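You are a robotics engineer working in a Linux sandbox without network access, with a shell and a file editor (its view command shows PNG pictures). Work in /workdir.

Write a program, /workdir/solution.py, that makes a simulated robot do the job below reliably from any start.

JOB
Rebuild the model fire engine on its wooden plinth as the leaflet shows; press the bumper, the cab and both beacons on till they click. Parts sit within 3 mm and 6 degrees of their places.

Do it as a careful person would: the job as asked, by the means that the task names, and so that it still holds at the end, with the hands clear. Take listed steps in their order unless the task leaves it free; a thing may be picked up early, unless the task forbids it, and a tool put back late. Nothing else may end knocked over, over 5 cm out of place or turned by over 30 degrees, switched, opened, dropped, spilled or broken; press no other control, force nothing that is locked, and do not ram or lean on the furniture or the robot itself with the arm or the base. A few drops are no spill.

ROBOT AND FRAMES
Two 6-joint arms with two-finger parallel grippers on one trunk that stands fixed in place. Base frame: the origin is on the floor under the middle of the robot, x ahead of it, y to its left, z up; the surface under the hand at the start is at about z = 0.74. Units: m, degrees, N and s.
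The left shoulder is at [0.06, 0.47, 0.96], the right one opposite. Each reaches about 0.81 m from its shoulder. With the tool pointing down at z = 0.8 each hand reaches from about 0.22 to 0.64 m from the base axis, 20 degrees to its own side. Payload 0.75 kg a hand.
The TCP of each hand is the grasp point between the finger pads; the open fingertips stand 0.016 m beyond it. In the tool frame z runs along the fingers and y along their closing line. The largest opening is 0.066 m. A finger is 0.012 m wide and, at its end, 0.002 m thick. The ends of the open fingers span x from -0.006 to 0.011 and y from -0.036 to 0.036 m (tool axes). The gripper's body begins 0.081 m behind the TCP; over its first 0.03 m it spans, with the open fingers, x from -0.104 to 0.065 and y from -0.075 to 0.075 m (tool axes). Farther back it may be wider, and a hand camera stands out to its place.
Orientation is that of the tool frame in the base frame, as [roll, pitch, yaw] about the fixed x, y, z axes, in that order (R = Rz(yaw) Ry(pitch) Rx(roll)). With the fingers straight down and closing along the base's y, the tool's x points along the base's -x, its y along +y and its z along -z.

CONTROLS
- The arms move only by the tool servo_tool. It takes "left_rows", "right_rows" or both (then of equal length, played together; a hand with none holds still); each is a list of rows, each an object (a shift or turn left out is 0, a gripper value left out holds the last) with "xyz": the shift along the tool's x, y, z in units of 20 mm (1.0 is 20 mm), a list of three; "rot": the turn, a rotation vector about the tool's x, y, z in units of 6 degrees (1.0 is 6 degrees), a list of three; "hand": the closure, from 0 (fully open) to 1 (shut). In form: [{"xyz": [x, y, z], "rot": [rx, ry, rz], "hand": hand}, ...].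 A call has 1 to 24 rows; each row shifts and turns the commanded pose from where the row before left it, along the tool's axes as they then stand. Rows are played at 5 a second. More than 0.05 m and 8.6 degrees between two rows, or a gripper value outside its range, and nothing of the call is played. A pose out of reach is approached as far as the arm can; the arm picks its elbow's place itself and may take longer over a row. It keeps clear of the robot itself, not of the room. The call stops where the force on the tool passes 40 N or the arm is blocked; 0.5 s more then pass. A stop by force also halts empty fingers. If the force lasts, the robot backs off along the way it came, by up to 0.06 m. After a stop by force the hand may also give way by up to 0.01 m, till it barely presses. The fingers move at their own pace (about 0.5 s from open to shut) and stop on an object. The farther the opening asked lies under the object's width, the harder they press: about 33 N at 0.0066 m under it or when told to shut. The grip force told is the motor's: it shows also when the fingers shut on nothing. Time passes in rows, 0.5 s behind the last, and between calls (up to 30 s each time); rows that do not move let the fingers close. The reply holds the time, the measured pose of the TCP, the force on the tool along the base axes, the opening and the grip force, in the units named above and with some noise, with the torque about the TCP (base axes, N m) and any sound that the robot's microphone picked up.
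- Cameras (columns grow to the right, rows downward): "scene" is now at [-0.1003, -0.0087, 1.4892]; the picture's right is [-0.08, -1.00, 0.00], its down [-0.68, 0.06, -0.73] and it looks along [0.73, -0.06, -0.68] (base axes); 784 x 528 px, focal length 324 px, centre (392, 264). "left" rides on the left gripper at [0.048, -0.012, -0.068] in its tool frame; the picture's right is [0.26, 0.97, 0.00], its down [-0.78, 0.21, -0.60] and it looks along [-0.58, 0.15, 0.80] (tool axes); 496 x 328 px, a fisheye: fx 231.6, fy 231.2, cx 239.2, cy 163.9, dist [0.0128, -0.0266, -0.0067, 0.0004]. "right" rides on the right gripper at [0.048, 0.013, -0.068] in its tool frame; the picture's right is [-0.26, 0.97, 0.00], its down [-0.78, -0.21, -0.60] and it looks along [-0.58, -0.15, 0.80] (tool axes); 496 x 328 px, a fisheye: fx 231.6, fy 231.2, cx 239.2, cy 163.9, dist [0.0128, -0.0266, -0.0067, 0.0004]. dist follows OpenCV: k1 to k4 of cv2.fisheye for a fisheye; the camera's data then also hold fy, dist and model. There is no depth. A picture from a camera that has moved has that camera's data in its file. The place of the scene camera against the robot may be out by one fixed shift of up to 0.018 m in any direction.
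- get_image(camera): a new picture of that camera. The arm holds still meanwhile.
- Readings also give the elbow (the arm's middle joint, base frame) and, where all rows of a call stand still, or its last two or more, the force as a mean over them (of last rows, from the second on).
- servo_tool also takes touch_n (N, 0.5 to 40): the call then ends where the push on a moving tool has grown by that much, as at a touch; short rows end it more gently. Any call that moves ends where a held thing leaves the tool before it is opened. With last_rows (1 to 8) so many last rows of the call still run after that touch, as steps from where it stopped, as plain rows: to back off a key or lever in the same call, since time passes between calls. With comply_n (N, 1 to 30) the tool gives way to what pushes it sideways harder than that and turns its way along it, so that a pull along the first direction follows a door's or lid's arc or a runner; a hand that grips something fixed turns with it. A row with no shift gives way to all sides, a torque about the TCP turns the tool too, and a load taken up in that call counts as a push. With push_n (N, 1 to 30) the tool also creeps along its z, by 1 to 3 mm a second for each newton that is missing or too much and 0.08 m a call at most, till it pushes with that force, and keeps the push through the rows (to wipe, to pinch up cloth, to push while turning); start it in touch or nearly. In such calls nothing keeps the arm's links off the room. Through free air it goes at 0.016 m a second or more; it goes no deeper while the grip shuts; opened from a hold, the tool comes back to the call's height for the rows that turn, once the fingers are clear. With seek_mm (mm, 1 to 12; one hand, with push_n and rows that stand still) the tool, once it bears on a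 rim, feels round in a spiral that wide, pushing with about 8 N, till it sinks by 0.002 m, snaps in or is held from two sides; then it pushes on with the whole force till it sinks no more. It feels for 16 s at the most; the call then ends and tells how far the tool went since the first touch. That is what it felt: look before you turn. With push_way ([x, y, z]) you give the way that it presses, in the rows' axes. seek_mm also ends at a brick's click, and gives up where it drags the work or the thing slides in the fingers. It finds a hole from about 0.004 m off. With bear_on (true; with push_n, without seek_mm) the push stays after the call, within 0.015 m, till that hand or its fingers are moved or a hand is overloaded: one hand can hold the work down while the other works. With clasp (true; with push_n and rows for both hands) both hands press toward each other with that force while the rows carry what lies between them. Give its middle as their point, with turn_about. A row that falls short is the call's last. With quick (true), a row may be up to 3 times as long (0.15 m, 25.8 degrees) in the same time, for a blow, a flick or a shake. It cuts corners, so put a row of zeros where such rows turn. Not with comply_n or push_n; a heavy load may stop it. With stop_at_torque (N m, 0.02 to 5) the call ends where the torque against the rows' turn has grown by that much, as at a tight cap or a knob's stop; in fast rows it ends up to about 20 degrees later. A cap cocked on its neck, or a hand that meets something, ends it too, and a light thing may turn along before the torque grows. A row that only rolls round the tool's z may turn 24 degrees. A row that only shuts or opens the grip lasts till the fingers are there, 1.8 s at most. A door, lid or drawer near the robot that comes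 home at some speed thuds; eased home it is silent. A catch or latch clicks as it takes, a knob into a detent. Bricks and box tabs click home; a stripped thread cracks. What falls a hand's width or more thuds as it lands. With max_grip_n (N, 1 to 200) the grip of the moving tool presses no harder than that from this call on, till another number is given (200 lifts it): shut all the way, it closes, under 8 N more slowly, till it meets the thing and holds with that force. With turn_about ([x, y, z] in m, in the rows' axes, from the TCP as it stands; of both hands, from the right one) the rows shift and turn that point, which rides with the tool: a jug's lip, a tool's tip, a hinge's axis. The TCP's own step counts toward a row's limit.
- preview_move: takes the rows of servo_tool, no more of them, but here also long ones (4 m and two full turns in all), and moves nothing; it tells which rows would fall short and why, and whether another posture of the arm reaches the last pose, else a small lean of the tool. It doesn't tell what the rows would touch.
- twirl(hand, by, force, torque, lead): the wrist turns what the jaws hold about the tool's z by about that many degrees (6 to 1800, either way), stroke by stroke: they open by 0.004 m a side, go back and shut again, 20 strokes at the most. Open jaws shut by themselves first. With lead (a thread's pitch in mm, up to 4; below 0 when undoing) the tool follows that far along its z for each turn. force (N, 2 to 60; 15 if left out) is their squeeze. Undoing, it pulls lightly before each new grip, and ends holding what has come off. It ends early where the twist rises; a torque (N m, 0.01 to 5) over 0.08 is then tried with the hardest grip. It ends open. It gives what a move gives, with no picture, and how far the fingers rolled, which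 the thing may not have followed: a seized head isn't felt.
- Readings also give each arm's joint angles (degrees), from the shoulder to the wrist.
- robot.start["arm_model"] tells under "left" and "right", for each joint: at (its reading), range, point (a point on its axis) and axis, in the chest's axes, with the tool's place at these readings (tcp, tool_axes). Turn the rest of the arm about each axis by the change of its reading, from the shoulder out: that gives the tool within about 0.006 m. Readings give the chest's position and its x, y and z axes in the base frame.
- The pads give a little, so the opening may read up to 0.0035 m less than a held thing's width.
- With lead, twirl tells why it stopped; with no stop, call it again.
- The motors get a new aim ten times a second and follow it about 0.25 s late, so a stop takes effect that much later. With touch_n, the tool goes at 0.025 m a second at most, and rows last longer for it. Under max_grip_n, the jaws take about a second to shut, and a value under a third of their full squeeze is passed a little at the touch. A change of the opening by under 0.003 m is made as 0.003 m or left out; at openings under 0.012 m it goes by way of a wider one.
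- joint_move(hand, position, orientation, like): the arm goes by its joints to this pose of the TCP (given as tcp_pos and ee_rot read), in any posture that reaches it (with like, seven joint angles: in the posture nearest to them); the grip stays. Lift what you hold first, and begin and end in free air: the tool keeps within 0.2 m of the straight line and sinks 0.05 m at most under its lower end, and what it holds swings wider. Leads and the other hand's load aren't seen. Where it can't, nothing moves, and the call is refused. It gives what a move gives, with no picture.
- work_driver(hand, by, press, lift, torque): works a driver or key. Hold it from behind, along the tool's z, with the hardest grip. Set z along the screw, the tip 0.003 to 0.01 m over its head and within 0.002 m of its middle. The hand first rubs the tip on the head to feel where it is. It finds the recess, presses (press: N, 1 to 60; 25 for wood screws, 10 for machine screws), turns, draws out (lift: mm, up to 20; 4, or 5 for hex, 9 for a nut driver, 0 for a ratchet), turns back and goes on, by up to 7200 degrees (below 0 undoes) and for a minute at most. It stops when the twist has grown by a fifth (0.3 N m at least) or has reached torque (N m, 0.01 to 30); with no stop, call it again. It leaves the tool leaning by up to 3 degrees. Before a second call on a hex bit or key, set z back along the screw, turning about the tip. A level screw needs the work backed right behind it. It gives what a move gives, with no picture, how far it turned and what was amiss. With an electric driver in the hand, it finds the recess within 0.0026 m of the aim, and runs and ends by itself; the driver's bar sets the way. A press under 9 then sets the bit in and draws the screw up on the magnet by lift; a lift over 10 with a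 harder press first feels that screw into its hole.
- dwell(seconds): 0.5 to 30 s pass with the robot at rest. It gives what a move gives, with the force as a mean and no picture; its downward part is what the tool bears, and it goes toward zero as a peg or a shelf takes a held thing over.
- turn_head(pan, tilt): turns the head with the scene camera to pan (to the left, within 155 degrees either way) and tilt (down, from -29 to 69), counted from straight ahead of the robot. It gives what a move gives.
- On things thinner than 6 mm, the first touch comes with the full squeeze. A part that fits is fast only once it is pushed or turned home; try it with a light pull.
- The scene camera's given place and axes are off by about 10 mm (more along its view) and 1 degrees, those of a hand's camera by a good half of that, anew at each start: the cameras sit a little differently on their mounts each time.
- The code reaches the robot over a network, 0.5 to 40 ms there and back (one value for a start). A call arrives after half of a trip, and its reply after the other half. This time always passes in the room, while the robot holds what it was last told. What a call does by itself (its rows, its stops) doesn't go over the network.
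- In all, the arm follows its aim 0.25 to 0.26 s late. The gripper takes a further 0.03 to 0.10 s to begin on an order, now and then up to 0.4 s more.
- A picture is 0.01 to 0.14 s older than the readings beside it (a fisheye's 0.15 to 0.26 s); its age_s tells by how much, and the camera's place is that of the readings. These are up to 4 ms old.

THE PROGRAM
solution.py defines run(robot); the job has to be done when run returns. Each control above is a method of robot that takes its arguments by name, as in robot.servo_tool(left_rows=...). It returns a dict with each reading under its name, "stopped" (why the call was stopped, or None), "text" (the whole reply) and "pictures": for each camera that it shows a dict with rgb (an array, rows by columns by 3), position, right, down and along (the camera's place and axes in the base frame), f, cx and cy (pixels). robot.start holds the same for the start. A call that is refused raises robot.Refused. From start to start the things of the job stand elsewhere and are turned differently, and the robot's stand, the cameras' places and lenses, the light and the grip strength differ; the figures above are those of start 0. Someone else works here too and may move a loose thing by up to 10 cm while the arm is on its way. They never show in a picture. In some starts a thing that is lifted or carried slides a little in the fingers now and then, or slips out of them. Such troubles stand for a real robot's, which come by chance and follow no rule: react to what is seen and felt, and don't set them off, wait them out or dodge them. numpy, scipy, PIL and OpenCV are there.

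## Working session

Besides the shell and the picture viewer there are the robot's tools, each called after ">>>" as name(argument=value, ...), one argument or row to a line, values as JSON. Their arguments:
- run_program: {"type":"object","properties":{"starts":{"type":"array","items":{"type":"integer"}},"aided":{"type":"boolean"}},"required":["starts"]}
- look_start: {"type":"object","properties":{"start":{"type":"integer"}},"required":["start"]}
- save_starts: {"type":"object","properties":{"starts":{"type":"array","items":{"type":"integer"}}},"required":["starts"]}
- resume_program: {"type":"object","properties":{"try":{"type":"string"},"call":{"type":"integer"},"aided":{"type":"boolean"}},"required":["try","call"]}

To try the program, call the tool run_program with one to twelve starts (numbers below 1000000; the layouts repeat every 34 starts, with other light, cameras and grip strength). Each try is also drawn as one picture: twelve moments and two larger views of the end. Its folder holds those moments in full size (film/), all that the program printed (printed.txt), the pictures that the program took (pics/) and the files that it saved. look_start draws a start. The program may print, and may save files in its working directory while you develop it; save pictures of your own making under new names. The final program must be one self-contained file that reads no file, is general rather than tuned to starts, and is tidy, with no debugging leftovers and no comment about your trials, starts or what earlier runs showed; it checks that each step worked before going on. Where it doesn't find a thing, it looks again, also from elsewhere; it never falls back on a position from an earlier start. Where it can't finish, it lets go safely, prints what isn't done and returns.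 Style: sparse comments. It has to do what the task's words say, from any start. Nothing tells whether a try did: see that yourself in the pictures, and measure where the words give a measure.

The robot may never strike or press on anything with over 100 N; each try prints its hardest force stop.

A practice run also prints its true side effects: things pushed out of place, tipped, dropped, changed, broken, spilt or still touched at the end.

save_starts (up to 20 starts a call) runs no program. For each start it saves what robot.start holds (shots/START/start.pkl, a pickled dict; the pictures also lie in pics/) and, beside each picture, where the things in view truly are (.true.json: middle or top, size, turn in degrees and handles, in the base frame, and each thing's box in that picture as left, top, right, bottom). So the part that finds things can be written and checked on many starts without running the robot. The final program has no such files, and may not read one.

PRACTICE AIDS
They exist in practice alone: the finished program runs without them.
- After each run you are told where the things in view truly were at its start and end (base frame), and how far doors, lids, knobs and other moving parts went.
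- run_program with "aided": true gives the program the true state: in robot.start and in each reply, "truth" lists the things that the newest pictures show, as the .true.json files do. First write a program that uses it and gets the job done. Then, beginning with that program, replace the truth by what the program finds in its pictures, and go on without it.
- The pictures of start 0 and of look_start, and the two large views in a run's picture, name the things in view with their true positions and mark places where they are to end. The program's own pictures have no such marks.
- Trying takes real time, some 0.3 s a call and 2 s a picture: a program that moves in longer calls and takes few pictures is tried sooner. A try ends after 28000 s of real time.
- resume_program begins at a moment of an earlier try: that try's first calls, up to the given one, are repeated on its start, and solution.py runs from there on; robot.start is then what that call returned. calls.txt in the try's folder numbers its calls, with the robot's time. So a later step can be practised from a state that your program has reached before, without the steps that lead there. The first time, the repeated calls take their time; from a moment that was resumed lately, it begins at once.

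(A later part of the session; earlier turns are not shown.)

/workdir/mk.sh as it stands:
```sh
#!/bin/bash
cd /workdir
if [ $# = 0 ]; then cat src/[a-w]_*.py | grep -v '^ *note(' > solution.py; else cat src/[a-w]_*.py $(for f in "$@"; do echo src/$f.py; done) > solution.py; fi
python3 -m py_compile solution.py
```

```bash
cd /workdir && cat src/e_load.py src/e_fit.py && grep -n "def refit" -A28 src/g_scene.py && grep -n "def fit" -A24 src/g_scene.py
```

```text
def texture(pic):
    """At each pixel, the run of the edge there and the slope of the brightness."""
    g = np.log(blur(pic.rgb, 0.8) + 20)
    gx, gy = (cv2.Sobel(g, cv2.CV_32F, *d, scale=1 / 8) for d in ((1, 0), (0, 1)))
    xx, yy, xy = (gx * gx).sum(2), (gy * gy).sum(2), (gx * gy).sum(2)
    norm = xx + yy + 0.03 ** 2
    slopes = [d.sum(2) * np.sqrt(norm / 3) for d in (gx, gy)]
    return np.dstack([xx - yy, 2 * xy, *slopes]) * (pic.free / norm)[..., None]


class Load:
    """A part in a hand, and how it looked when it was gripped. Its pictures are seen from the tool's frame."""

    def __init__(self, thing, place, width, pic):
        self.thing, self.place, self.width, self.origin = thing, place, width, thing.T
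        marks, cover = texture(pic), pic.covered(thing.shape.solids, place)
        marks[~grown(cover, -2), 2:] = 0
        camera = inv(place) @ pic.T
        eye, spots = camera[:3, 3], np.argwhere(grown(cover, 1) & (np.linalg.norm(marks[..., :2], axis=2) > 0.25))
        rim = thing.shape.outline(eye, 400)[0][:, :3] - eye
        apart, nearest = KDTree(unit(rim)).query(rays := pic.ray(pic.pixels[tuple(spots.T)]) @ camera[:3, :3].T)
        # Gleams wander over a glossy face, so its edges count for more.
        some = np.concatenate([i[thinned(len(i), count)] for i, count in (
            (np.flatnonzero(apart < 0.012), 300), (np.flatnonzero(apart >= 0.012), 100))])
        depths = thing.shape.cast(eye, rays[some])[0]
        depths = np.where(np.isfinite(depths), depths, np.linalg.norm(rim[nearest[some]], axis=1))
        self.points, self.marks = eye + rays[some] * depths[:, None], marks[tuple(spots[some].T)]

    def match(self, pic, image, places):
        uv = pic.project(self.points @ np.swapaxes(places[:, :3, :3], 1, 2) + places[:, None, :3, 3])
        marks = self.marks * pic.shows(pic.project(apply(self.place, self.points)))[:, None]
        return (sample(image, uv) * marks).sum((1, 2)) / max((self.marks ** 2).sum(), 1)

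    def follow(self, pic, down):
        """Finds the part anew; it may have slid or swung between the pads."""
        image, shape, view = texture(pic), self.thing.shape, [(pic, np.eye(4), [])]
        down, swing = unit(down * [1, 0, 1]), min(1 / shape.radius, 4 * DEG)
        axes = np.array([np.cross([0, 1, 0], down), down])

        def moved(place, moves):
            T = np.tile(np.eye(4), (len(moves), 1, 1))
            T[:, :3, :3] = Rotation.from_rotvec(moves[:, 2:] * [0, swing, 0]).as_matrix()
            T[:, :3, 3] = PAD + moves[:, :2] @ axes
            return T @ pose(-PAD) @ place

        def costs(places):
            T = places @ inv(self.place)
            aside, slid = axes @ (T[:, :3, :3] @ PAD + T[:, :3, 3] - PAD).T
            angle = np.abs(np.arctan2(T[:, 0, 2], T[:, 0, 0]))
            cost = 0.02 * np.abs(aside) + np.maximum(0.006 * slid, -0.02 * slid) + 0.006 * angle / swing + 0.03 * np.sqrt(angle / DEG)
            return (cost + 0.02) * np.minimum(aside ** 2 + slid ** 2 / 2 + (angle / swing) ** 2, 1)

        coarse = np.array(list(itertools.product(range(-9, 10), range(-9, 13), range(-7, 8))))
        near = np.array(list(itertools.product(np.arange(-2, 3) / 4, repeat=3)))
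        places = moved(self.place, coarse)
        soft, guesses = blur(image, 1.2), [self.place]
        merits = np.concatenate([self.match(pic, soft, some) for some in np.array_split(places, 20)]) - 0.5 * costs(places)
        for _ in range(6):
            around = moved(places[merits.argmax()], 1.5 * near)
            guesses.append(around[(self.match(pic, image, around) - costs(around)).argmax()])
            merits[np.abs(coarse - coarse[merits.argmax()]).max(1) < 2] = -np.inf
        loose = spread(np.array([2, 0.2, 2]), np.array([0.3, 4, 0.3]))
        guesses.append(fit_shape(shape, self.place, view, loose, (10, 7, 5, 3, 2))[0])
        fits = [fit_shape(shape, guess, view, spread(np.array([0.3, 0.2, 0.2]), 0.5), (3, 2)) for guess in guesses]
        matches = np.array([self.match(pic, image, moved(guess, near)).max() for guess in guesses])
        far = np.array([np.linalg.norm(apply(guess - self.place, shape.middle)) > 2 for guess in guesses])
        k = np.argmax(matches + 0.4 * np.array([fit[2] for fit in fits]) - costs(np.array(guesses)) - far * (matches < 0.4))
        note("   follow", k, "match %.2f/%.2f share %.2f/%.2f" % (matches[k], matches[0], fits[k][2], fits[0][2]))
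        self.place = fits[k][0]


# Fitting shapes to pictures

ALIKE = 10.0  # so many neighbouring edge points err together


def edge_hits(pic, points, tangents, reach):
    """The picture's edges across these outline points.

    Gives which points show, how a point's motion moves it across its edge (px per mm),
    and the offsets and strengths of the three best edges near each.
    """
    moved = pic.project(points[:, None] + np.concatenate([np.zeros((len(points), 1, 3)), 0.01 * tangents[:, None],
                                                          np.tile(0.01 * np.eye(3), (len(points), 1, 1))], 1))
    uv, along = moved[:, 0], unit(moved[:, 1] - moved[:, 0])
    across = along[:, ::-1] * [1, -1]
    slope = ((moved[:, 2:] - uv[:, None]) * across[:, None]).sum(2) * 100
    steps = np.arange(-reach - 1, reach + 1.1, 0.5)
    line = uv[:, None] + steps[:, None] * across[:, None]
    profile = sum(sample(pic.smooth, line + k * along[:, None]) for k in (-1.2, 0, 1.2)) / 3
    rise = np.linalg.norm(profile[:, 2:] - profile[:, :-2], axis=2)
    a, b, c = rise[:, :-2], rise[:, 1:-1], rise[:, 2:]
    peak = (b > a) & (b >= c) & pic.shows(line[:, 2:-2])
    strength = peak * np.clip((b - 1.5) / (12 + 0.08 * profile[:, 2:-2].mean(2)), 0, 1) ** 0.7
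    place = steps[2:-2] + 0.25 * (a - c) / np.minimum(a - 2 * b + c, -1e-6) * peak
    best = np.argsort(-strength / (1 + (place / reach) ** 2), axis=1)[:, :3]
    return pic.shows(uv), slope, np.take_along_axis(place, best, 1), np.take_along_axis(strength, best, 1)


def solve_edges(J, places, strengths, prior, pull, scales):
    """The step that lays outline points on edges, its information, and each point's support."""
    x, i = np.zeros(J.shape[1]), np.arange(len(J))
    for scale in scales:
        r = places - (J @ x)[:, None]
        w = strengths / (1 + (r / scale) ** 2) ** 2
        k = w.argmax(1)
        info = J.T @ (J * w[i, k, None])
        x = np.linalg.solve(info + prior, J.T @ (w[i, k] * places[i, k]) + prior @ pull)
    return x, info, (np.minimum(2 * strengths, 1) * np.exp(-(places - (J @ x)[:, None]) ** 2)).max(1)


def fit_shape(shape, T, views, prior, reaches=(4, 3, 2), anchor=None, most=260):
    """The pose near T at which the shape's outline lies on the pictures' edges.

    Each view is (picture, the shape's place on the thing that is fitted, what may hide it). The prior
    holds the pose to the anchor. Gives the pose, its information and the share of the outline that is met.
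    """
    anchor = T if anchor is None else anchor
    info, share = np.zeros((6, 6)), 0.0
    for reach in reaches:
        rows = []
        for pic, place, screens in views:
            at, eye = T @ place, pic.T[:3, 3]
            edges = shape.outline(apply(np.linalg.inv(at), eye), most)[0]
            edges = edges[pic.shows(pic.project(apply(at, edges[:, :3])))]
            for screen, S in screens:
                edges = edges[~screen.hides(apply(inv(S), eye), apply(inv(S) @ at, edges[:, :3]))]
            if len(edges) >= 4:
                points = apply(at, edges[:, :3])
                _, slope, places, strengths = edge_hits(pic, points, edges[:, 3:6] @ at[:3, :3].T, reach)
                rows.append((np.c_[slope, np.cross(points - T[:3, 3], slope)], places, strengths))
        if not rows:
            break
        J, places, strengths = (np.vstack(column) for column in zip(*rows))
        step, info, support = solve_edges(J, places, strengths, ALIKE * prior, offset(anchor, T),
                                          np.geomspace(0.6 * reach, max(0.6, 0.25 * reach), 5))
        T, share = nudge(T, step), float(support.mean())
    return T, info / ALIKE, share
91:    def refit(self, thing, pictures, prior, reaches=(3, 2), stride=2.5):
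92-        """Moves the thing to its best fit, also trying from places beside it. Gives the share of its outline that is met."""
93-        T, _, share = self.fit(thing, pictures, prior, reaches=reaches)
94-        for _ in range(3):
95-            tries = []
96-            for axis, sign in itertools.product(np.argsort(np.abs(T[2, :3]))[:2], (1, -1)):
97-                thing.T = T @ pose(sign * stride * np.eye(3)[axis])
98-                for reach in ((4, 3), (2,)):
99-                    thing.T, _, met = self.fit(thing, pictures, prior, reaches=reach)
100-                tries.append((met, thing.T))
101-            met, best = max(tries, key=lambda pair: pair[0])
102-            if met < np.clip(0.8, share + 0.07, share + 0.25):
103-                break
104-            share, T = met, best
105-        thing.T = T
106-        return share
107-
108-    def unexplained(self, pic, skip=()):
109-        """The picture without the things that are known."""
110-        free = pic.free
111-        for thing in self.things[1:]:
112-            if thing not in skip:
113-                free = free & ~grown(pic.covered(thing.shape.solids, thing.T), 4 if thing.kind else 9)
114-        view = pic.seen_from(pic.T, free)
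115-        view.whole = pic
116-        return view
117-
118-    def view_of(self, thing, pic):
119-        return (self.against if thing.fallen else self.unexplained)(pic, [thing])
87:    def fit(self, thing, pictures, prior, **options):
88-        views = [(pic, np.eye(4), self.screens(thing, pic.T[:3, 3])) for pic in pictures]
89-        return fit_shape(thing.shape, thing.T, views, prior, **options)
90-
91-    def refit(self, thing, pictures, prior, reaches=(3, 2), stride=2.5):
92-        """Moves the thing to its best fit, also trying from places beside it. Gives the share of its outline that is met."""
93-        T, _, share = self.fit(thing, pictures, prior, reaches=reaches)
94-        for _ in range(3):
95-            tries = []
96-            for axis, sign in itertools.product(np.argsort(np.abs(T[2, :3]))[:2], (1, -1)):
97-                thing.T = T @ pose(sign * stride * np.eye(3)[axis])
98-                for reach in ((4, 3), (2,)):
99-                    thing.T, _, met = self.fit(thing, pictures, prior, reaches=reach)
100-                tries.append((met, thing.T))
101-            met, best = max(tries, key=lambda pair: pair[0])
102-            if met < np.clip(0.8, share + 0.07, share + 0.25):
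103-                break
104-            share, T = met, best
105-        thing.T = T
106-        return share
107-
108-    def unexplained(self, pic, skip=()):
109-        """The picture without the things that are known."""
110-        free = pic.free
111-        for thing in self.things[1:]:
--
292:def fit_board(pic, T):
293-    """Refines the board's pose by its outline, allowing for the play of the head camera's mount."""
294-    lever = np.eye(6)
295-    lever[:3, 3:] = np.cross(np.eye(3), T[:3, 3] - pic.T[:3, 3]).T
296-    doubt = lever @ np.linalg.inv(spread(12, 1.2)) @ lever.T + np.linalg.inv(spread(np.array([40, 40, 0.1]), np.array([0.01, 0.01, 5])))
297-    return fit_shape(Scene().board.shape, T, [(pic, np.eye(4), [])], np.linalg.inv(doubt), (10, 7, 5, 3, 2, 2), most=500)[0]
298-
299-
300-def find_easel(pic):
301-    """The pose of the leaflet's stand, by its print."""
302-    grey = np.log(pic.rgb.sum(2) + 30)
303-    printed = np.minimum(blur(np.abs(blur(grey, 0.6) - blur(grey, 2)), 2) / 0.025, 1)
304-    v, u = (a.ravel() for a in np.meshgrid(np.linspace(-0.09, 1.09, 14), np.linspace(-1.14, 1.14, 20)))
305-    weights = np.where((np.abs(u) < 1) & (np.abs(v - 0.5) < 0.5), 1, np.where(v > 0, -2, -0.5))
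306-    sheet = np.c_[v * SHEET[0], u * SHEET[1], v * SHEET[2]]
307-    feet = np.array(list(itertools.product(np.arange(170, 420, 6), np.arange(-250, 250, 6), [TABLE])))
308-    found = []
309-    for yaw in np.arange(-24, 25, 3) * DEG:
310-        scores = sample(printed, pic.project(sheet @ rz(yaw).T + feet[:, None])) @ weights
311-        found.append((scores.max(), pose(feet[scores.argmax()], rz(yaw))))
312-    return max(found, key=lambda pair: pair[0])[1]
```

```bash
cd /workdir && cat src/h_arm.py
```

```text
# Moving an arm

OPEN = 66.0
LOWEST, HIGHEST = np.array([[-100, -95, 29, -160, 18, -165], [100, 68.5, 170, 160, 120, 165]]) * DEG
BIG = np.array([False, True, True, False, False, False])
STIFFNESS = 7 / DEG  # of the big joints, in N m


class Trouble(Exception):
    """Something didn't go as planned."""


class Defeat(Exception):
    """The job can't be finished."""


def sag(q):
    return (np.array([0, 1.3 * gravity_load(q)[1], 0.65, 0, 0, 0])) * DEG


def stiction(q):
    return np.array([0.17, 0.2 + 0.65 * abs(gravity_load(q)[1]), 0.3, 0.2, 0.2, 0.2]) * DEG


class Arm:
    """One arm. Its poses are the gripper's true ones in the world frame."""

    def __init__(self, robot, side, world_from_base, scene):
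        self.robot, self.side, self.scene = robot, side, scene
        self.outward = 1 if side == "left" else -1
        self.shoulder = np.array([60, 470 * self.outward, 960.0])
        self.home = inverse(self.shoulder, pose((290, 480 * self.outward, 990), ry(np.pi)))[0]
        self.sounds = ""
        self.read(robot.start)
        self.mount = inv(self.reading) @ Picture(robot.start["pictures"][side]).told
        self.cal = Calibration(self.shoulder, self.mount, world_from_base)
        self.trim, self.told, self.highest = np.zeros(6), None, HIGHEST
        self.load, self.finger_margin, self.parked, self.mats = None, None, False, []

    def read(self, reply):
        turned = Rotation.from_euler("xyz", reply[self.side + "_ee_rot"], degrees=True).as_matrix()
        self.reading = pose(1000 * np.array(reply[self.side + "_tcp_pos"]), turned)
        self.q = inverse(self.shoulder, self.reading)[0]
        self.width = 1000 * reply[self.side + "_gripper_width"]
        self.reply = reply
        self.sounds += reply.get("heard") or ""

    @property
    def tool(self):
        return self.tool_at(self.q)

    def tool_at(self, q):
        return self.cal.camera(q) @ inv(self.mount)

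    @property
    def clicked(self):
        return self.sounds.endswith("snap")

    @property
    def hand(self):
        """The gripper as things that are in the other arm's way."""
        return [Thing(BODY, self.tool)] + [Thing(FINGER, T) for T in finger_poses(self.tool, self.width)]

    def levers(self, q, point):
        """How a point of the tool moves with each joint."""
        return np.array([apply(self.tool_at(q + d), point) - apply(self.tool_at(q), point) for d in np.eye(6) * 1e-4]).T * 1e4

    def joints(self, tool):
        return self.cal.joints(tool @ self.mount)

    def strain(self, tools, upright=1.0):
        """How awkward these tool poses are; infinite where out of reach."""
        q, span = self.cal.true_joints(tools @ self.mount)
        q = q - self.cal.x[:6]
        lean = np.arccos(np.clip(-tools[..., 2, 2], -1, 1))
        cost = (upright * (lean / (30 * DEG)) ** 2 + (np.maximum(span - 540, 0) / 35) ** 2 + 0.3 * (q[..., 5] / np.pi) ** 2
                + (np.maximum(np.maximum(LOWEST - q, q - HIGHEST) / (15 * DEG) + 1, 0) ** 2).sum(-1))
        return np.where(((q > LOWEST) & (q < self.highest)).all(-1), cost, np.inf)

    def stretch(self):
        """Gives up the shoulder's reserve."""
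        self.highest = HIGHEST + np.eye(6)[1] * 1.3 * DEG

    def jump(self, q):
        """Goes by the joints to these readings; this also makes the commanded pose known."""
        self.told = forward(self.shoulder, q - sag(q))
        angles = Rotation.from_matrix(self.told[:3, :3]).as_euler("xyz", degrees=True)
        try:
            self.read(self.robot.joint_move(hand=self.side, position=(self.told[:3, 3] / 1000).tolist(), orientation=angles.tolist()))
        except self.robot.Refused:
            self.told = forward(self.shoulder, self.q - sag(self.q))

    def play(self, commands, **options):
        """Commands these joint angles in turn. False if the robot stopped short."""
        rows = []
        for q in commands:
            goal = forward(self.shoulder, np.clip(q, LOWEST - 7 * DEG, HIGHEST + 4 * DEG))
            whole = offset(goal, self.told)
            count = int(max(np.linalg.norm(whole[:3]) / 48, np.linalg.norm(whole[3:]) / (8.3 * DEG))) + 1
            for _ in range(count):
                step = whole.reshape(2, 3) @ self.told[:3, :3] / count
                rows.append({"xyz": (step[0] / 20).tolist(), "rot": (step[1] / (6 * DEG)).tolist()})
                self.told = nudge(self.told, whole / count)
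        return all(self.send(rows[i:i + 24], **options) for i in range(0, len(rows), 24))

    def send(self, rows, **options):
        self.read(self.robot.servo_tool(**{self.side + "_rows": rows}, **options))
        if self.reply["stopped"]:
            self.told = self.reading
            if self.load:
                self.read(self.robot.servo_tool(**{self.side + "_rows": [{"hand": 1}]}) | {"stopped": self.reply["stopped"]})
        if self.load and self.width < 1.2:
            raise Trouble("the %s slipped out" % self.load.thing.kind.name)
        return not self.reply["stopped"]

    def grip(self, opening, **options):
        return self.send([{"hand": 1 - opening / OPEN}, {}], **options)

    def glide(self, corners, pace=35.0, rest=1):
        """Runs through these poses on straight legs, easing into each."""
        commands, start, q0 = [], self.tool, self.q
        for corner in corners:
            q1 = self.joints(corner)
            count = int(1.3 * max(np.linalg.norm((corner - start)[:3, 3]) / pace, np.abs(q1 - q0).max() / (8 * DEG))) + 1
            for u in np.arange(1, count + 1) / count:
                q = self.joints(self.between(start, corner, 0.5 * u + 0.25 * (1 - np.cos(np.pi * u))))
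                commands.append(q - sag(q) + self.trim + np.clip((q1 - q0) / DEG, -1, 1) * stiction(q))
            start, q0 = corner, q1
        going = self.play(commands + commands[-1:] * rest)
        lag = self.q - sag(self.q) - inverse(self.shoulder, self.told)[0]
        if going and (np.abs(lag) > stiction(self.q) + 1.2 * DEG).any() and self.room(self.tool) > 8:
            self.trim[:] = 0
            self.jump(self.q)
        return going

    def between(self, a, b, u):
        q = self.joints(a) * (1 - u) + self.joints(b) * u
        return pose(a[:3, 3] * (1 - u) + b[:3, 3] * u, self.tool_at(q)[:3, :3])

    def room(self, tool):
        skip = [self.load.thing] if self.load else []
        gap = self.scene.hand_gap(tool, self.width, skip, 20)
        return min(gap, self.scene.gap(self.load.thing.shape, tool @ self.load.place, skip, 20)) if self.load else gap

    def clear(self, a, b, margin):
        count = int(max(np.linalg.norm((b - a)[:3, 3]) / 15, np.abs(self.joints(b) - self.joints(a)).max() / (7 * DEG))) + 2
        return all(self.room(self.between(a, b, u)) > margin for u in np.linspace(0, 1, count))

    def route(self, start, goal):
        """Up, across at the lowest height that is free, and down."""
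        least = 90 if np.linalg.norm((goal - start)[:2, 3]) > 60 and not self.load else 0
        for margin, height in itertools.product((16, 7), max(start[2, 3], goal[2, 3], least) + np.arange(0, 180, 20)):
            a, b = raised(start, height - start[2, 3]), raised(goal, height - goal[2, 3])
            if self.clear(a, b, margin) and all(self.clear(low, high, min(self.room(low) - 2, 4)) for low, high in ((start, a), (goal, b))):
                return [a, b, goal]
        return None

    def travel(self, goal):
        start = self.tool
        corners = self.route(start, goal)
        if corners is None:
            hub = pose((-60, 250 * self.outward, 200), ry(np.pi))
            legs = self.route(start, hub), self.route(hub, goal)
            if None in legs:
                raise Trouble("no free way for the %s hand" % self.side)
            corners = legs[0] + legs[1]
        corners = [c for c, last in zip(corners, [start] + corners) if np.abs(c - last).max() > 1e-3] or [goal]
        self.parked = False
        if not self.glide(corners):
            raise Trouble("the %s arm was stopped on its way" % self.side)

    def step(self, goal, point=PAD, learn=True):
        """One small move toward the goal against the joints' friction. The big joints make up for the wrist."""
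        q = self.joints(goal)
        moves = np.abs(q - self.q) > np.array([0, 0, 0, 0.3, 0.3, 0.25]) * DEG
        q = np.where(moves, q, self.q)
        J = self.levers(q, point)[:, :3]
        q[:3] += np.linalg.solve(J, apply(goal, point) - apply(self.tool_at(q), point))
        moves[:3] = np.abs(q - self.q)[:3] * np.linalg.norm(J, axis=0) > 0.25
        going = self.play([q - sag(q) + self.trim + moves * np.sign(q - self.q) * stiction(q)])
        if learn:
            self.trim = np.clip(self.trim + moves * np.clip(0.6 * (q - self.q), -0.3 * DEG, 0.3 * DEG), -DEG, DEG)
        return going

    def relax(self):
        return self.play([self.q - sag(self.q) + self.trim])

    def miss(self, goal, point=PAD):
        return apply(self.tool, point) - apply(goal, point)

    def settle(self, goal, point=PAD, within=0.6, tries=10):
        for _ in range(tries):
            miss = self.miss(goal, point)
            if np.hypot(*miss[:2]) < within and abs(miss[2]) < 1.5 * within and np.linalg.norm(offset(self.tool, goal)[3:]) < 0.7 * DEG:
                return True
            self.step(goal, point)
        return False

    def lower(self, goal, point, within):
        """Leans down a little till the point is at the goal's height."""
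        for dz in (0, -1, -2, -3):
            if self.miss(goal, point)[2] > within:
                self.step(raised(goal, dz), point, learn=False)

    def thread(self, goal, point, mouth, floor):
        """Lowers a point gently through a narrow place that lies so high over its goal, to 'floor' or till it is held up.

        Till it is through it keeps to its arc round the shoulder, so that it doesn't matter when that joint slips.
        """
        arc = self.levers(self.q, point)[:, 1]
        arc, dz, waits = arc / arc[2] - UP, mouth + 2, 0
        for _ in range(60):
            miss = self.miss(goal, point)
            height, askew = miss[2], np.linalg.norm(offset(self.tool, goal)[3:]) / DEG
            aside = np.hypot(*(miss - arc * (height - mouth))[:2])
            if dz == mouth + 2 and waits < 10 and (aside > 0.4 or askew > 0.7 or not mouth + 0.5 < height < mouth + 3.2):
                waits += 1
            elif height < floor or dz < -2 or dz < min(height - 5.2, mouth - 3):
                break
            elif height > mouth - 0.5 and aside > 0.6 and waits < 15:
                waits, dz = waits + 1, max(dz, mouth + 0.5)
            else:
                dz -= 1.5
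            self.step(pose(UP * dz + arc * (dz - mouth) * (height > mouth - 1.5)) @ goal, point, learn=dz > 1 and height < dz + 4.5)
            note("   down %.1f" % dz, self.miss(goal, point), offset(self.tool, goal)[3:] / DEG, self.reply[self.side + "_force"])
        return self.miss(goal, point)[2]

    def press(self, point, spot):
        """Bears straight down on the spot, harder and harder and with a little rocking, till it clicks or the point slips off."""
        start, hold = self.q, np.zeros(6)
        rocking = np.array([(0, 0, 0, a, b, 0) for a, b in ((1, 0), (0, 1), (-1, 0), (0, -1), (0, 0))]) * 0.6 * DEG
        for force, sway in ((6, 0), (10, 0), (14, 0), (18, 0), (18, 1), (22, 0), (26, 0), (26, 1), (30, 0)):
            miss = apply(self.tool, point) - spot
            if self.clicked or miss[2] < -3 or np.hypot(*miss[:2]) > 3.2:
                break
            torques = -np.r_[1.2 * miss[:2], force] @ self.levers(self.q, point) / 1000
            lead = torques / STIFFNESS + np.sign(torques) * stiction(self.q)
            if not self.play(np.where(BIG, self.q + lead, start + hold) - sag(self.q) + (rocking if sway else np.zeros((2, 6)))):
                break
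            hold += np.clip(start - self.q, -DEG, DEG)
            note("   press", force, sway, (self.q - start) / DEG, apply(self.tool, point) - spot, self.reply[self.side + "_force"], self.sounds)
        self.relax()

    def vantage(self, target, distance, wish):
        """The cost and pose of the best free view of the target. wish(headings, tilts) rates the ways to look."""
        ways = np.array(list(itertools.product(np.arange(0, 360, 10) * DEG, np.arange(0, 56, 7) * DEG, (1, 1.2, 1.45))))
        tools = np.array([pose(target, rz(heading) @ ry(np.pi - tilt)) @ pose((0, 0, -distance * farther), ry(36 * DEG))
                          for heading, tilt, farther in ways]) @ pose(-self.mount[:3, 3])
        costs = wish(ways[:, 0], ways[:, 1]) + 6 * (ways[:, 2] - 1) + self.strain(tools, 0.1)

        def check(i):
            free = self.room(tools[i]) > 14 and not self.scene.blocks(apply(tools[i], self.mount[:3, 3]), target)
            return 0 if free else np.inf, tools[i]

        return (cheapest(costs, check, 400) or (None, np.inf, None))[1:]

    def look(self):
        self.read(self.robot.dwell(seconds=0.5))
        pic = Picture(self.robot.get_image(camera=self.side)["pictures"][self.side])
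        sight = sight_grid(pic, self.cal.camera(self.q), self.cal.doubt(self.q))
        if sight:
            self.cal.learn(self.q, *sight)
        pic.T, pic.sure, pic.sightings, pic.opening = self.cal.camera(self.q), bool(sight), self.cal.sightings, self.width
        if self.finger_margin:
            self.mask_fingers(pic)
        return pic

    def appraise(self, *pictures):
        """Works out what in these pictures isn't the bare table, by the mat's colour in this camera."""
        for pic in pictures:
            mat = grown(pic.green, -3) & pic.free
            if mat.sum() > 3000:
                self.mats.append(np.median(tints(pic)[mat], 0))
        for pic in pictures:
            pic.mat = np.median(self.mats, 0)
            pic.evidence = paint_evidence(pic)
        return pictures[-1]

    def mask_fingers(self, pic):
        for T in finger_poses(pic.T @ inv(self.mount), pic.opening):
            pic.free = (pic.free & ~grown(pic.covered(FINGER.solids[:1], T), self.finger_margin)
                        & ~grown(pic.covered(FINGER.solids[1:], T), 2 * self.finger_margin))

    def fit_fingers(self, pictures):
        """Finds how the camera sits against the fingers."""
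        guess = inv(nudge(self.cal.mount, self.cal.x[12:18]))
        views = []
        for pic in pictures:
            tips = pic.seen_from(np.eye(4))
            for place in finger_poses(np.eye(4), pic.opening):
                cut = [(BLACK, block(BLACK, 25, (-10, 25), (-22, 30))[1])]
                views.append((tips.seen_from(np.eye(4), pic.frame & tips.covered(cut, guess @ place)), place, []))
        tool, _, share = fit_shape(FINGERTIP, guess, views, spread(2.5, 2.5), (14, 10, 7, 5, 3, 2, 2))
        self.mount, self.finger_margin = inv(tool), 3
        return share
```

```bash
cd /workdir && grep -n "class Kind" -A32 src/b_qkit.py; grep -n "BELL\|SIREN\|BUMPER" -A3 src/b_qkit.py | head -70; sed -n 1,60p dev.py
```

```text
137:class Kind:
138-    """A sort of part. Each grip is (closing axis, width, points where the fingertips may meet).
139-
140-    'mouths' are the heights over its seat at which it has to find its way over other parts and onto its pins,
141-    and 'play' is how far it may be off there. 'press' is where to press it till it clicks, 'tail' where to hold it down
142-    so that it can't tip, and 'weak' lists grips that are only good for fetching it.
143-    """
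144-
145-    def __init__(self, name, solids, grips, symmetry=1, mouths=(7.3,), play=1.3, press=None, tail=None,
146-                 mistakes=(), weak=()):
147-        self.name, self.shape, self.mouths, self.play = name, Shape(solids), mouths, play
148-        self.press, self.tail, self.mistakes = press, tail, mistakes
149-        self.spins = np.array([pose(R=rz(2 * np.pi * k / symmetry)) for k in range(symmetry)])
150-        paints = np.concatenate(self.shape.paints)
151-        self.round, self.paints = symmetry == ROUND, np.unique(np.where(paints == MIRROR, CHROME, paints))
152-        faces = [np.eye(3), rx(np.pi), ry(np.pi / 2), rx(np.pi / 2), rx(-np.pi / 2), ry(-np.pi / 2)]
153-        self.rests = [R for R in faces[:{1: 6, 2: 4}.get(symmetry, 3)]
154-                      if np.abs(R[2]) @ self.shape.size < 3.5 * (np.abs(R[:2]) @ self.shape.size).min()]
155-        self.grips, self.weak = [(axis, width, at) for axis, width, points in grips for at in points], weak
156-        grasps = [(T, width, rank) for rank, (axis, width, at) in enumerate(self.grips) for T in fan(at, axis)]
157-        self.grasps, self.widths, self.ranks = (np.array(column) for column in zip(*grasps))
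158-
159-    def grips_lying(self, up):
160-        """The grips that there are when 'up' (in the part's axes) points up, as (closing line, width, point, cost)."""
161-        grips = [(np.eye(3)["xy".index(axis)], width, np.array(at), cost)
162-                 for some, cost in ((self.grips, 0), (self.weak, 2)) for axis, width, at in some]
163-        if up[2] > 0:
164-            return grips
165-        size, top = self.shape.size, self.shape.middle @ up + max(self.shape.size @ np.abs(up) / 2 - 6, 0)
166-        grips += [(line, line @ size, self.shape.middle + share * size * np.cross(line, up), 1.5 + 6 * abs(share))
167-                  for line in np.eye(3) for share in (0, -0.15, 0.15, -0.3, 0.3) if line @ size < 62]
168-        return [(line, width, at + up * (top + 1.5 - at @ up), cost) for line, width, at, cost in grips if line @ up == 0]
169-
import os
os.environ['OPENBLAS_NUM_THREADS']='1'
import glob,pickle,sys,time,json
from util import montage,lastrun,loadlog
def note(*a): pass
for f in sorted(glob.glob('/workdir/src/[a-w]_*.py')): exec(compile(open(f).read(),f,'exec'))
np.set_printoptions(suppress=True,linewidth=200,precision=2)
SHO={'left':np.array([60,470,960.]),'right':np.array([60,-470,960.])}
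def readpose(r,h): return pose(1000*np.array(r[h+'_tcp_pos']),Rotation.from_euler('xyz',r[h+'_ee_rot'],degrees=True).as_matrix())
def fmt(x): return str(np.r_[x[:3],x[3:]/DEG].round(2))
KINDS={k.name:k for k in [CHASSIS]+[s[1] for s in STEPS]}
class Run:
    def __init__(s,d):
        s.d=d if os.path.isdir(d) else '/workdir/runs/'+d; D=pickle.load(open(s.d+'/log.pkl','rb')); s.log,s.extra=D['log'],D['extra']; s.shots={x['n']:x for x in D['shots']}
        s.data={p['n']:(c,p) for _,_,r in s.log for c,p in (r.get('pictures') or {}).items()}
        s.files=sorted((f for f in glob.glob(s.d+'/pics/*.png') if '/000_' not in f),key=lambda f:int(os.path.basename(f).split('_')[0]))
    def pic(s,n,mask=True):
        c,p=s.data[n]; pic=Picture(dict(p,rgb=cv2.imread(s.files[n-1])[:,:,::-1].copy())); pic.n=n
        if n in s.shots:
            x=s.shots[n]; pic.T=x['T']; pic.opening=x['opening']; pic.side=c
            pic.mount=[y for y in s.shots.values() if y['side']==c][-1]['mount']
            if mask:
                a=Arm.__new__(Arm); a.mount=pic.mount; a.finger_margin=3; a.mask_fingers(pic)
        return pic
    def show(s,n,sc=2,only=None):
        from mfit import wire
        pic=s.pic(n,False); x=s.shots.get(n); im=cv2.resize((255*np.clip(pic.rgb/255*1.15,0,1)**.7).astype(np.uint8),None,fx=sc,fy=sc,interpolation=cv2.INTER_CUBIC)
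        if not x or only==(): return im
        tool=pic.T@inv(pic.mount)
        for F in finger_poses(tool,x['opening']): im=wire(pic,FINGERTIP,F,sc,im=im,col=(255,0,255)) if np.linalg.det(F)>0 else wire(pic,Shape([(0,FINGER.solids[0][1]*[1,-1,1])]),F@np.diag([1,-1,1,1]),sc,im=im,col=(255,0,255))
        pic=s.pic(n)
        for k,T in x['things']:
            if x['load'] and k==x['load'][0] or only and k not in only: continue
            if apply(inv(pic.T),T[:3,3])[2]>-50: im=wire(pic,KINDS[k].shape,T,sc,im=im)
        if x['load']: im=wire(pic,KINDS[x['load'][0]].shape,tool@x['load'][1],sc,im=im,col=(255,255,0))
        return im
def appraised(r,ns):
    pics=[r.pic(n) for n in ns]
    for side in ('left','right'):
        a=Arm.__new__(Arm); a.mats=[]; some=[p for p in pics if p.side==side]
        if some: a.appraise(*some)
    return pics
def scene_at(r,n,skip=()):
    sc=Scene(); sc.things.append(Thing(EASEL,r.extra['easel']))
    sc.things+=[Thing(KINDS[k].shape,T,KINDS[k]) for k,T in r.shots[n]['things'] if k not in skip]; return sc
```

```bash
cd /workdir && ./mk.sh x_log && (timeout 500 ./py fake2.py 11 2>&1 | tail -3)
```

```text
No click was heard from the beacon.
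No click was heard from the beacon.
built 16 calls 1712 pictures 308 troubles []
```

```bash
cd /workdir && sed -n 1,136p src/b_qkit.py; sed -n 170,278p src/b_qkit.py
```

```text
def pin(x, y, z, r=2.5, h=7.3):
    return lathe(CREAM, (x, y, z), ((r, 0), (r, h - 2.3), (r - 1.2, h)), sides=12)


def peg(x, y, z, half, h):
    return block(CREAM, (x - half, x + half), (y - half, y + half), (z - 1, z + h))


def hole(x, y, r=2.7):
    return lathe(BLACK, (x, y, 0), ((r, -0.05), (r, 0.5)), sides=8)


def sides(*solids):
    """These solids and their mirror images in y."""
    return [(paint, points * [1, s, 1], *top) for paint, points, *top in solids for s in (1, -1)]


def ends(*solids):
    """These solids and their mirror images in x."""
    return [(paint, points * [s, 1, 1], *top) for paint, points, *top in solids for s in (1, -1)]


def chassis_solids():
    plinth = np.vstack([block(WOOD, 196, 55.3, (0, 16.3))[1], block(WOOD, 193.8, 53.1, (16.3, 18.4))[1]])
    mudguard = np.array([(-106 + 20.4 * np.cos(a), y, 36 + 20.4 * np.sin(a))
                         for a in np.linspace(0.1, np.pi - 0.1, 12) for y in (30.3, 39)])
    pins = [(-163.5, 14, 31), (-118.2, 12, 36), (-82, 16, 36), (-57, 9, 48.2), (-26, 9, 64), (8, 28, 64), (72, 28, 64)]
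    return [(WOOD, plinth), block(RED, (-40.3, 171), 38.8, (35.5, 64), GREY), block(GREY, (-72, -39), 28, (32, 48.2)),
            block(BLACK, (-150, -71), 28, (32, 36)), block(BLACK, (-172.5, -152.5), 24, (27, 31)),
            block(GREY, (170, 182.4), 36.5, (34, 36)), peg(130.2, 0, 64, 4.65, 7.8),
            *sides((RED, mudguard), lathe(BLACK, (128, 0, 36), ((17.5, 28), (17.5, 39.4)), 1, 24),
                   lathe(BLACK, (-106, 0, 36), ((17.5, 30.4), (17.5, 39.1)), 1, 24), *(pin(*p) for p in pins))]


def bumper_solids():
    return [prism(MIRROR, ((-11.1, 0.01), (-8.3, 38.1), (11.5, 38.1)), (0, 10.9)),
            block(CREAM, (-5.6, 0.9), 21, (10, 11.1)), peg(0.7, -30.2, 10.9, 1.8, 5.7), *sides(hole(0.9, 14)),
            *(pin(x, y, 10.9, 2.1, 6.4) for x, y in ((6.3, 9.1), (6.3, -9.1), (0.8, 30.2)))]


def panel_solids():
    return [block(RED, 4.1, 19.7, (0, 19.7), CHROME), block(CHROME, (-4.4, -3), 5, (3.9, 16.4)),
            *sides(block(CHROME, (-4.6, -3), (6.9, 19.5), (8.2, 15.6)), hole(0, 9.1, 2.3))]


def siren_solids():
    return [block(MIRROR, (-5.2, 6.4), 5.8, (0, 7)), lathe(RED, (0, 0, 13.3), ((4, -7.5), (5, -6)), 0),
            lathe(MIRROR, (0, 0, 13.3), ((5.7, -6.1), (5.7, -0.6), (3.3, 6.3), (0.6, 8)), 0), hole(0.6, 0, 2.3)]


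def bell_solids():
    return [lathe(BRASS, (0, 0, 0), rings) for rings in (((6.4, 0), (6.4, 1.9), (5.4, 4.3)),
            ((5.4, 3.3), (5.4, 9.8), (4, 13.4)), ((1.5, 12.4), (1.5, 16.7)))]


def interior_solids():
    wheel = apply(pose((-10.7, -11.1, 26.2), ry(0.8)), lathe(CREAM, (0, 0, 0), ((6.2, -0.6), (6.2, 0.6)))[1])
    return [block(BLACK, (-21.5, -16.2), 20.6, (0, 24.4)), block(BLACK, (-21.4, -4), 20.5, (0, 3.9)),
            block(SEAT, (-5.1, 18.2), 21.8, (0, 12.5)), block(SEAT, (15.2, 21.1), 21.6, (11.5, 33.6)), (CREAM, wheel)]


def cab_solids():
    def ring(front, z):
        half = [(front + 8 - 8 * np.cos(a), 20.7 + 8 * np.sin(a)) for a in np.linspace(0, np.pi / 2, 4)]
        return [(x, s * y, z) for x, y in half + [(36.6, 28.7)] for s in (1, -1)]

    screen = np.array([(x + d, y, z) for x, z in ((-37.1, 28), (-34.4, 50)) for d in (-0.1, 1) for y in (-21, 21)])
    return [(RED, np.array(ring(-37.5, 0) + ring(-37.5, 24.7) + ring(-34, 53.7))), (GLASS, screen),
            block(GLASS, (-27.5, -4.7), 28.8, (28, 50)), block(GLASS, (1.1, 24.5), 28.8, (28, 50)),
            block(GLASS, (35, 36.7), 17.5, (32.4, 46.9)), *sides(pin(-9.8, 16.1, 53.7, 2.3, 6.7))]


def beacon_solids():
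    return [lathe(AMBER, (0, 0, 0), ((5.6, 3.5), (5.6, 10.3), (4.5, 12.6), (2.7, 13.9))),
            lathe(CHROME, (0, 0, 0), ((5.9, 0), (5.9, 3.5)))]


def cradle_solids():
    return [block(RED, 5.9, 15.8, (0, 25.6)), *sides(block(RED, 5.9, (8.7, 15.8), (0, 37.9)), hole(0, 9))]


def cover_solids():
    return [block(GREY, 12.9, 16, (0, 25.9)), *sides(hole(0, 9)),
            *(block(BLACK, 8.9, 16.1, (z - 0.8, z + 0.8)) for z in (8.5, 14.2, 19.9))]


def ladder_solids():
    return [*sides(block(YELLOW, 51.8, (5.4, 7.5), (8.8, 14))), *ends(block(RED, (26.5, 37.5), 6.5, (0, 7.3))),
            *(block(YELLOW, (8.1 * k - 0.8, 8.1 * k + 0.8), 5.9, (10.3, 11.9)) for k in range(-6, 7))]


def locker_solids():
    return [block(GREY, 45.1, 7.9, (0, 13.8)), *ends(block(BLACK, (19.6, 24.8), 8, (7.5, 10.8)), hole(32, 0))]


def turret_solids():
    return [lathe(GREY, (0, 0, 0), ((24, 0), (24, 7.3)), sides=32), block(RED, 10.6, 10.6, (6, 25.6)),
            pin(0, 0, 25.6, 3.1, 7.6)]


def main_boom_solids():
    return [block(WHITE, 97.2, 7.9, (0, 13.7)), lathe(RED, (85.3, 0, 6.5), ((5.6, -8.3), (5.6, 8.3)), 1),
            block(BLACK, (-59.3, 67.2), 8, (1.3, 12.6)), pin(-85.6, 0, 13.7), pin(45.2, 0, 13.7), hole(85.1, 0, 3.3)]


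def basket_boom_solids():
    return [block(WHITE, (-114, 84.7), 6.9, (0, 11.8)), block(WHITE, (84, 114.8), 10.9, (0, 2.8)),
            peg(100.9, 0, 2.8, 3.2, 6.8), lathe(BLACK, (-106.2, 0, 5.8), ((5.2, -7.3), (5.2, 7.3)), 1),
            block(BLACK, (-88, 74.8), 7, (1.5, 10.7)), hole(-102.3, 0), hole(28.5, 0)]


def basket_solids():
    walls = [block(RED, 11.8, 17.9, (0, 9))]
    for paint, z in ((RED, (0, 24.5)), (WHITE, (24.5, 26))):
        walls += ends(block(paint, (10.1, 11.9), 18, z)) + sides(block(paint, 11.9, (16.2, 18), z))
    return walls


ROUND = 24
PAD = np.array([3.9, 0, 13.5])
FAN = np.array([pose(R=ry(a) @ rz(b)) @ pose(-PAD) for a in np.arange(0, 360, 7.5) * DEG for b in (0, np.pi)])


def fan(at, axis):
    """The tool poses, from all round, whose jaws close on this point along this axis."""
    y, x = np.eye(3)["xy".index(axis)], np.eye(3)["yx".index(axis)]
    return pose(at, np.stack([x, y, np.cross(x, y)], 1)) @ FAN


def upper_side(T):
    """The axis of a thing at T that points up most nearly."""
    return np.sign(T[2, :3]) * np.eye(3)[np.abs(T[2, :3]).argmax()]


    def slanted(self, up, phase=None):
        """Grasps on a part with this side up, with their widths and how poor they are. Each phase gives other slants."""
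        spun, grasps = self.round and up[2] > 0, []
        shift = ((phase or 0) * np.sqrt([2, 3, 5]) + 0.5) % 1 - 0.5
        rolls, yaws = 8 * (np.arange(-3, 4) + shift[0]), 12 * ((np.arange(15) if spun else np.arange(-3, 4)) + shift[1])
        slants = [(0, 0)] if phase is None else itertools.product(rolls, yaws)
        for (roll, yaw), (face, width, at, cost), drop in itertools.product(slants, self.grips_lying(up), (-1.5, 0, 1.5, 3)):
            askew, face = (0, rz(yaw * DEG) @ face) if spun else (yaw, face)
            frame = np.stack([np.cross(face, up), face, up], 1) @ rz(askew * DEG) @ rx(roll * DEG) @ ry(7.5 * shift[2] * DEG)
            line, point, reach = frame[:, 1], at - up * drop, 0.9 * width + 4
            depths, _, normals = zip(*(self.shape.cast(point - way * reach, way[None]) for way in (line, -line)))
            (a, b), facing = np.ravel(depths), np.abs(np.vstack(normals) @ np.c_[line, face])
            if (facing > [0.75, 0.85]).all() and 2 * reach - a - b > 0.8 * width:
                point, width = point + line * (a - b) / 2, 2 * reach - a - b
            elif max(abs(roll), abs(askew)) > 13:
                continue
            elif cost:
                cost += 3
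            cost += (roll / 12) ** 2 + (askew / 18) ** 2 + 0.1 * abs(drop) + 6 * (width < 5)
            grasps.append((pose(point, frame) @ FAN, width + 0.2 * abs(askew), cost))
        fans, widths, costs = zip(*grasps)
        return np.concatenate(fans), np.repeat(widths, len(FAN)), np.repeat(costs, len(FAN))

    def turnings(self, up):
        """Ways to let go of a part that lay with this side up, as (what is up after, what is up in the hand, cost)."""
        ways = [(up, up, 60.0)]
        for goal in (R[2].round() for R in self.rests if up[2] < 1 and R[2, 2] > -0.5 and abs(R[2] @ up) < 0.5):
            brink = np.arctan2(np.abs(up) @ self.shape.size, np.abs(goal) @ self.shape.size)
            ways += [(goal, np.cos(tilt) * goal + np.sin(tilt) * up, 20 * (goal[2] < 1) + 12 * (tilt / brink) ** 3)
                     for tilt in np.arange(brink - 3 * DEG, -2 * DEG, -3 * DEG)]
        return ways

    def aligned(self, A, B):
        """Of the poses that the part's symmetry makes equal to A, the one that is turned most like B."""
        return min(A @ self.spins, key=lambda T: np.linalg.norm(offset(T, B)[3:]))

    def differ(self, A, B):
        """Whether two poses are more than a small error apart."""
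        return np.linalg.norm(offset(self.aligned(A, B), B)[3:]) > 25 * DEG or np.linalg.norm(apply(A - B, self.shape.middle)) > 5


CHASSIS = Kind("chassis", chassis_solids(), [("y", 110, [(0, 0, 10)])])
CHASSIS.rests = CHASSIS.rests[:1]
BEACON = Kind("beacon", beacon_solids(), [("y", 11.4, [(0, 0, 6.5), (0, 0, 8.5)])], ROUND, [6.7], press=(0, 0, 13.9))
INTERIOR = Kind("interior", interior_solids(), [("x", 42.6, [(0, 0, 20)]), ("y", 43.2, [(18, 0, 25)])])

# What goes where, in the leaflet's order: name, kind, the thing that carries it, its seat on that.
STEPS = [
    ("bumper", Kind("bumper", bumper_solids(), [("x", 22.6, [(0.2, 0, 9), (0.2, 0, 10.5)])], press=(-1.5, 0, 11),
                    weak=[("y", 22.4, (6.3, 0, 13))] + [(axis, width, (0.8, y, z)) for y in (-30.2, 30.2)
                                                        for axis, width, z in (("x", 21, 8.5), ("x", 3.6, 13), ("y", 3.6, 13))]),
     "chassis", (-164.4, 0, 31)),
    ("headlight panel", Kind("panel", panel_solids(), [("y", 39.4, [(0, 0, 13)]), ("x", 8.4, [(0, 0, 13)])],
                             mouths=[6.4], mistakes=[pose(R=rz(np.pi))]),
     "bumper", (6.3, 0, 10.9)),
    ("siren", Kind("siren", siren_solids(), [("y", 11.6, [(-1, 0, 12), (-2.5, 0, 14)]), ("x", 15, [(0.6, 0, 11)])],
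                   mouths=[5.7], play=0.7, mistakes=[pose(R=rz(k * np.pi / 4)) for k in range(1, 8)]), "bumper", (0.1, -30.2, 10.9)),
    ("bell", Kind("bell", bell_solids(), [("y", 10.6, [(0, 0, 11)])], ROUND, [6.4]),
     "bumper", (0.8, 30.2, 10.9)),
    ("interior", INTERIOR, "chassis", (-121.7, 0, 36)),
    ("cab", Kind("cab", cab_solids(), [("y", 57.4, [(5, 0, 40), (5, 0, 46)])], press=(0, 0, 53.7), mouths=[34, 7.3]),
     "chassis", (-113, 0, 36)),
    ("left beacon", BEACON, "cab", (-9.8, -16.1, 53.7)),
    ("right beacon", BEACON, "cab", (-9.8, 16.1, 53.7)),
    ("engine cover", Kind("cover", cover_solids(), [("y", 32, [(0, 0, 17), (0, 0, 22)]), ("x", 25.8, [(0, 0, 17)])], 2),
     "chassis", (-57, 0, 48.2)),
    ("cradle", Kind("cradle", cradle_solids(), [("y", 31.6, [(0, 0, 24), (0, 0, 31)]), ("x", 11.8, [(0, 0, 18)])], 2),
     "chassis", (-26, 0, 64)),
    ("ladder", Kind("ladder", ladder_solids(), [("y", 15, [(0, 0, 9), (15, 0, 9), (-15, 0, 9)])], 2,
                    mistakes=[pose((8.1, 0, 0)), pose((-8.1, 0, 0))], weak=[("y", 15, (x, 0, 10.5)) for x in (-40, -25, 25, 40)]),
     "chassis", (40, 28, 64)),
    ("locker", Kind("locker", locker_solids(), [("y", 15.8, [(0, 0, 7.5), (12, 0, 9), (-12, 0, 9)])], 2,
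                    weak=[("y", 15.8, (x, 0, 9)) for x in (-36, 36)]),
     "chassis", (40, -28, 64)),
    ("turret", Kind("turret", turret_solids(), [("y", 21.2, [(0, 0, 16), (0, 0, 20)])], 4, [7.8], play=0.7,
                    mistakes=[pose(R=rz(k * np.pi / 6)) for k in (1, 2)]),
     "chassis", (130.2, 0, 64)),
    ("main boom", Kind("main boom", main_boom_solids(), [("y", 15.8, [(0, 0, 7), (20, 0, 8), (-20, 0, 8)])], mouths=[12.3, 7.6],
                       weak=[("y", 15.8, (x, 0, 8)) for x in (-60, 60)]),
     "chassis", (45.1, 0, 89.6)),
    ("basket boom", Kind("basket boom", basket_boom_solids(), [("y", 13.8, [(-20, 0, 6.5), (0, 0, 7.5), (-40, 0, 7.5)])],
                         tail=(-80, 0, 11.8), weak=[("y", 13.8, (x, 0, 7.5)) for x in (-75, 50)]),
     "main boom", (16.7, 0, 14.6)),
    ("basket", Kind("basket", basket_solids(), [("y", 36, [(0, 0, 15), (0, 0, 20)]), ("x", 23.8, [(0, 0, 17)])], 2, [6.8], play=0.7),
     "basket boom", (100.9, 0, 2.8)),
]
PARTS = [kind for _, kind, *_ in STEPS]

# The leaflet's stand, the wall beside the table, and the robot's own foot (in the base frame).
SHEET = np.array([137, 211, 269.0])
EASEL = Shape([(WHITE, np.array([(x, s * SHEET[1], z) for x, z in ((0, 0), SHEET[::2], (176, 0)) for s in (1, -1)]))], 4)
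WALL = Shape([block(WHITE, (-500, 700), (-650, -555), (-8, 600))], 8)
HEADROOM = Shape([block(WHITE, 190, 55, (-150, 35))], 8)  # over the model's top, for whatever has fallen onto it
FOOT = Shape([block(BLACK, (-200, 182), 620, (700, 836))], 8)

# The gripper in its tool frame; a finger's y counts outward from its pad.
FINGER = Shape([
    (BLACK, np.array([(x, y, 16) for x in (-1.1, 8.9) for y in (0, 1.7)]
                     + [(x, y, -36) for x in (-19.6, 18.9) for y in (5, 25)])),
    (BLACK, np.array([(x, y, z) for x, z in ((18.9, -36), (31, -45), (36, -54), (36, -75), (-33, -75), (-19.6, -36))
                      for y in (5 - 0.09 * (z + 36), 27)]))])
FINGERTIP = Shape(FINGER.solids[:1])
BODY = Shape([(BLACK, np.vstack([block(BLACK, 19, 75, (-90, -80))[1], block(BLACK, (-26, 29), 75, (-104, -96))[1]])),
              block(BLACK, (-104, -20), 24, (-175, -84)), block(BLACK, (20, 66), 26, (-100, -64)),
              block(BLACK, 40, 40, (-240, -100))], 4)


def finger_poses(tool, opening):
    return [tool @ pose((0, s * opening / 2, 0), np.diag([1, s, 1])) for s in (1, -1)]
```

```bash
cd /workdir && grep -n -i "bell" runs/043_start208/notes.txt | grep -v TRUTH | head -40; cat /tmp/bell.py; cat /tmp/tr.py
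```

```text
201:[521] CKPT bell
202:[521] PLAN bell left cost 4.5 width 10.6 opening 32.0 [135.72 298.7    8.35] -> [106.87 122.23  41.92] True [ 0.35  0.36 -0.87]
215:[545] TROUBLE bell the bell slipped out
216:[547] CKPT bell
217:[547] find 0 missing ['bell'] []
229:[568]    SALVAGE bell [91, 92, 93, 94] None
230:[568] find 1 missing ['bell'] []
232:[573] find 2 missing [] [('bell', ([207., 133.,  -2.]), (1.17), (0.1))]
233:[577] find 3 missing [] [('bell', ([207., 133.,  -2.]), (1.2), (0.15))]
235:[580] find 4 missing [] [('bell', ([207., 133.,  -2.]), (1.2), (0.22))]
239:[583] PLAN bell left cost 4.9 width 13.4 opening 32.0 [207.08 132.84  -1.72] -> False False [ 0.41 -0.45 -0.79]
252:[623] CKPT bell
253:[626] find 1 missing [] [('bell', ([-123.,  318.,    6.]), (1.37), (0.26))]
254:[629] find 2 missing [] [('bell', ([-123.,  319.,    6.]), (1.29), (0.2))]
258:[633] PLAN bell left cost 2.3 width 10.6 opening 32.0 [-122.88  318.75    6.28] -> False False [-0.35 -0.15 -0.92]
271:[674] CKPT bell
272:[678] find 1 missing [] [('bell', ([121., 223.,   8.]), (1.25), (0.19))]
273:[682] find 2 missing [] [('bell', ([121., 223.,   8.]), (1.48), (0.47))]
277:[685] PLAN bell left cost 4.5 width 10.6 opening 32.0 [121.39 223.31   8.36] -> [107.45 122.31  41.92] True [ 0.43  0.25 -0.87]
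468:[933]    SITS bell 127 -0.03 0.01 0.70 -0.02 -0.02 -0.00 lead -0.00 there -0.83
469:[936]    SITS bell 128 -0.02 0.01 0.71 -0.01 -0.03 -0.00 lead 0.44 there -0.82
470:[939]    SITS bell 129 -0.01 0.01 0.72 -0.03 0.00 0.00 lead -0.04 there -0.83
472:[939] TROUBLE bell the bell doesn't sit
473:[940] CKPT bell
474:[940] find 0 missing ['bell'] []
476:[944] find 1 missing [] [('bell', ([210.,  72.,   0.]), (0.81), (0.26))]
479:[944] TROUBLE bell no hand gets at the bell
480:[945] CKPT bell
481:[949] find 1 missing ['bell'] []
483:[952] find 2 missing [] [('bell', ([213.,  72.,  -2.]), (0.89), (0.01))]
486:[952] TROUBLE bell no hand gets at the bell
487:[953] CKPT bell
488:[956] find 1 missing [] [('bell', ([214.,  67.,   0.]), (1.05), (0.1))]
491:[956] TROUBLE bell no hand gets at the bell
492:[957] CKPT bell
493:[960] find 1 missing [] [('bell', ([212.,  71.,  -2.]), (0.92), (0.03))]
496:[960] TROUBLE bell no hand gets at the bell
497:[961] CKPT bell
498:[964] find 1 missing [] [('bell', ([211.,  69.,  -2.]), (1.0), (0.09))]
501:[964] TROUBLE bell no hand gets at the bell
import glob,re,numpy as np
rows=[]
for f in sorted(glob.glob('runs/043*/notes.txt')):
    if any('/'+x in f for x in('030','033','034','038','041')): continue
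    txt=open(f).read()
    for blk in re.split(r'(?=\[\d+\] PLAN )',txt):
        m=re.match(r'\[\d+\] PLAN bell (left|right) cost.* True \[(.*)\]',blk)
        if not m: continue
        g=re.search(r'gripped (\S+)',blk); h=re.search(r'held (\d+) (.*) (\S+)\n',blk); a=re.search(r'astray .*\[(.*)\]',blk)
        ih=re.findall(r'in hand .*width (\S+) TRUTH \[(.*)\] yaw (\S+) tilt (\d+)/',blk)
        lo=re.findall(r'locate .*TRUTH \[(.*)\] yaw',blk)
        if not(g and h and ih): continue
        rows.append((float(g[1]),'%s lean %2.0f grip %s->%s pic %s share %s astray [%s] loc [%s] truth [%s] tilt %s downs %d %s'%(f[5:8]+f[14:17],np.degrees(np.arccos(-float(m[2].split()[2]))),g[1],ih[0][0],h[1],h[3],a[1],lo[-1] if lo else '',ih[0][1],ih[0][3],blk.count(' down '),'TROUBLE' in blk or '')))
for _,r in sorted(rows): print(r)
from dev import *
r=Run(sys.argv[1]); a,b=map(int,sys.argv[2:4]); last=None
for i,(m,kw,x) in enumerate(r.log[a:b],a):
    for t in x.get('truth') or []:
        if t['name']==sys.argv[4]:
            s=(t['centre'],t['tilt'])
            if s!=last: print(i+1,s,end='; ')
            last=s
print([t for _,_,x in r.log[:b] for t in x.get('truth') or [] if t['name']=='front bumper'][-1])
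```

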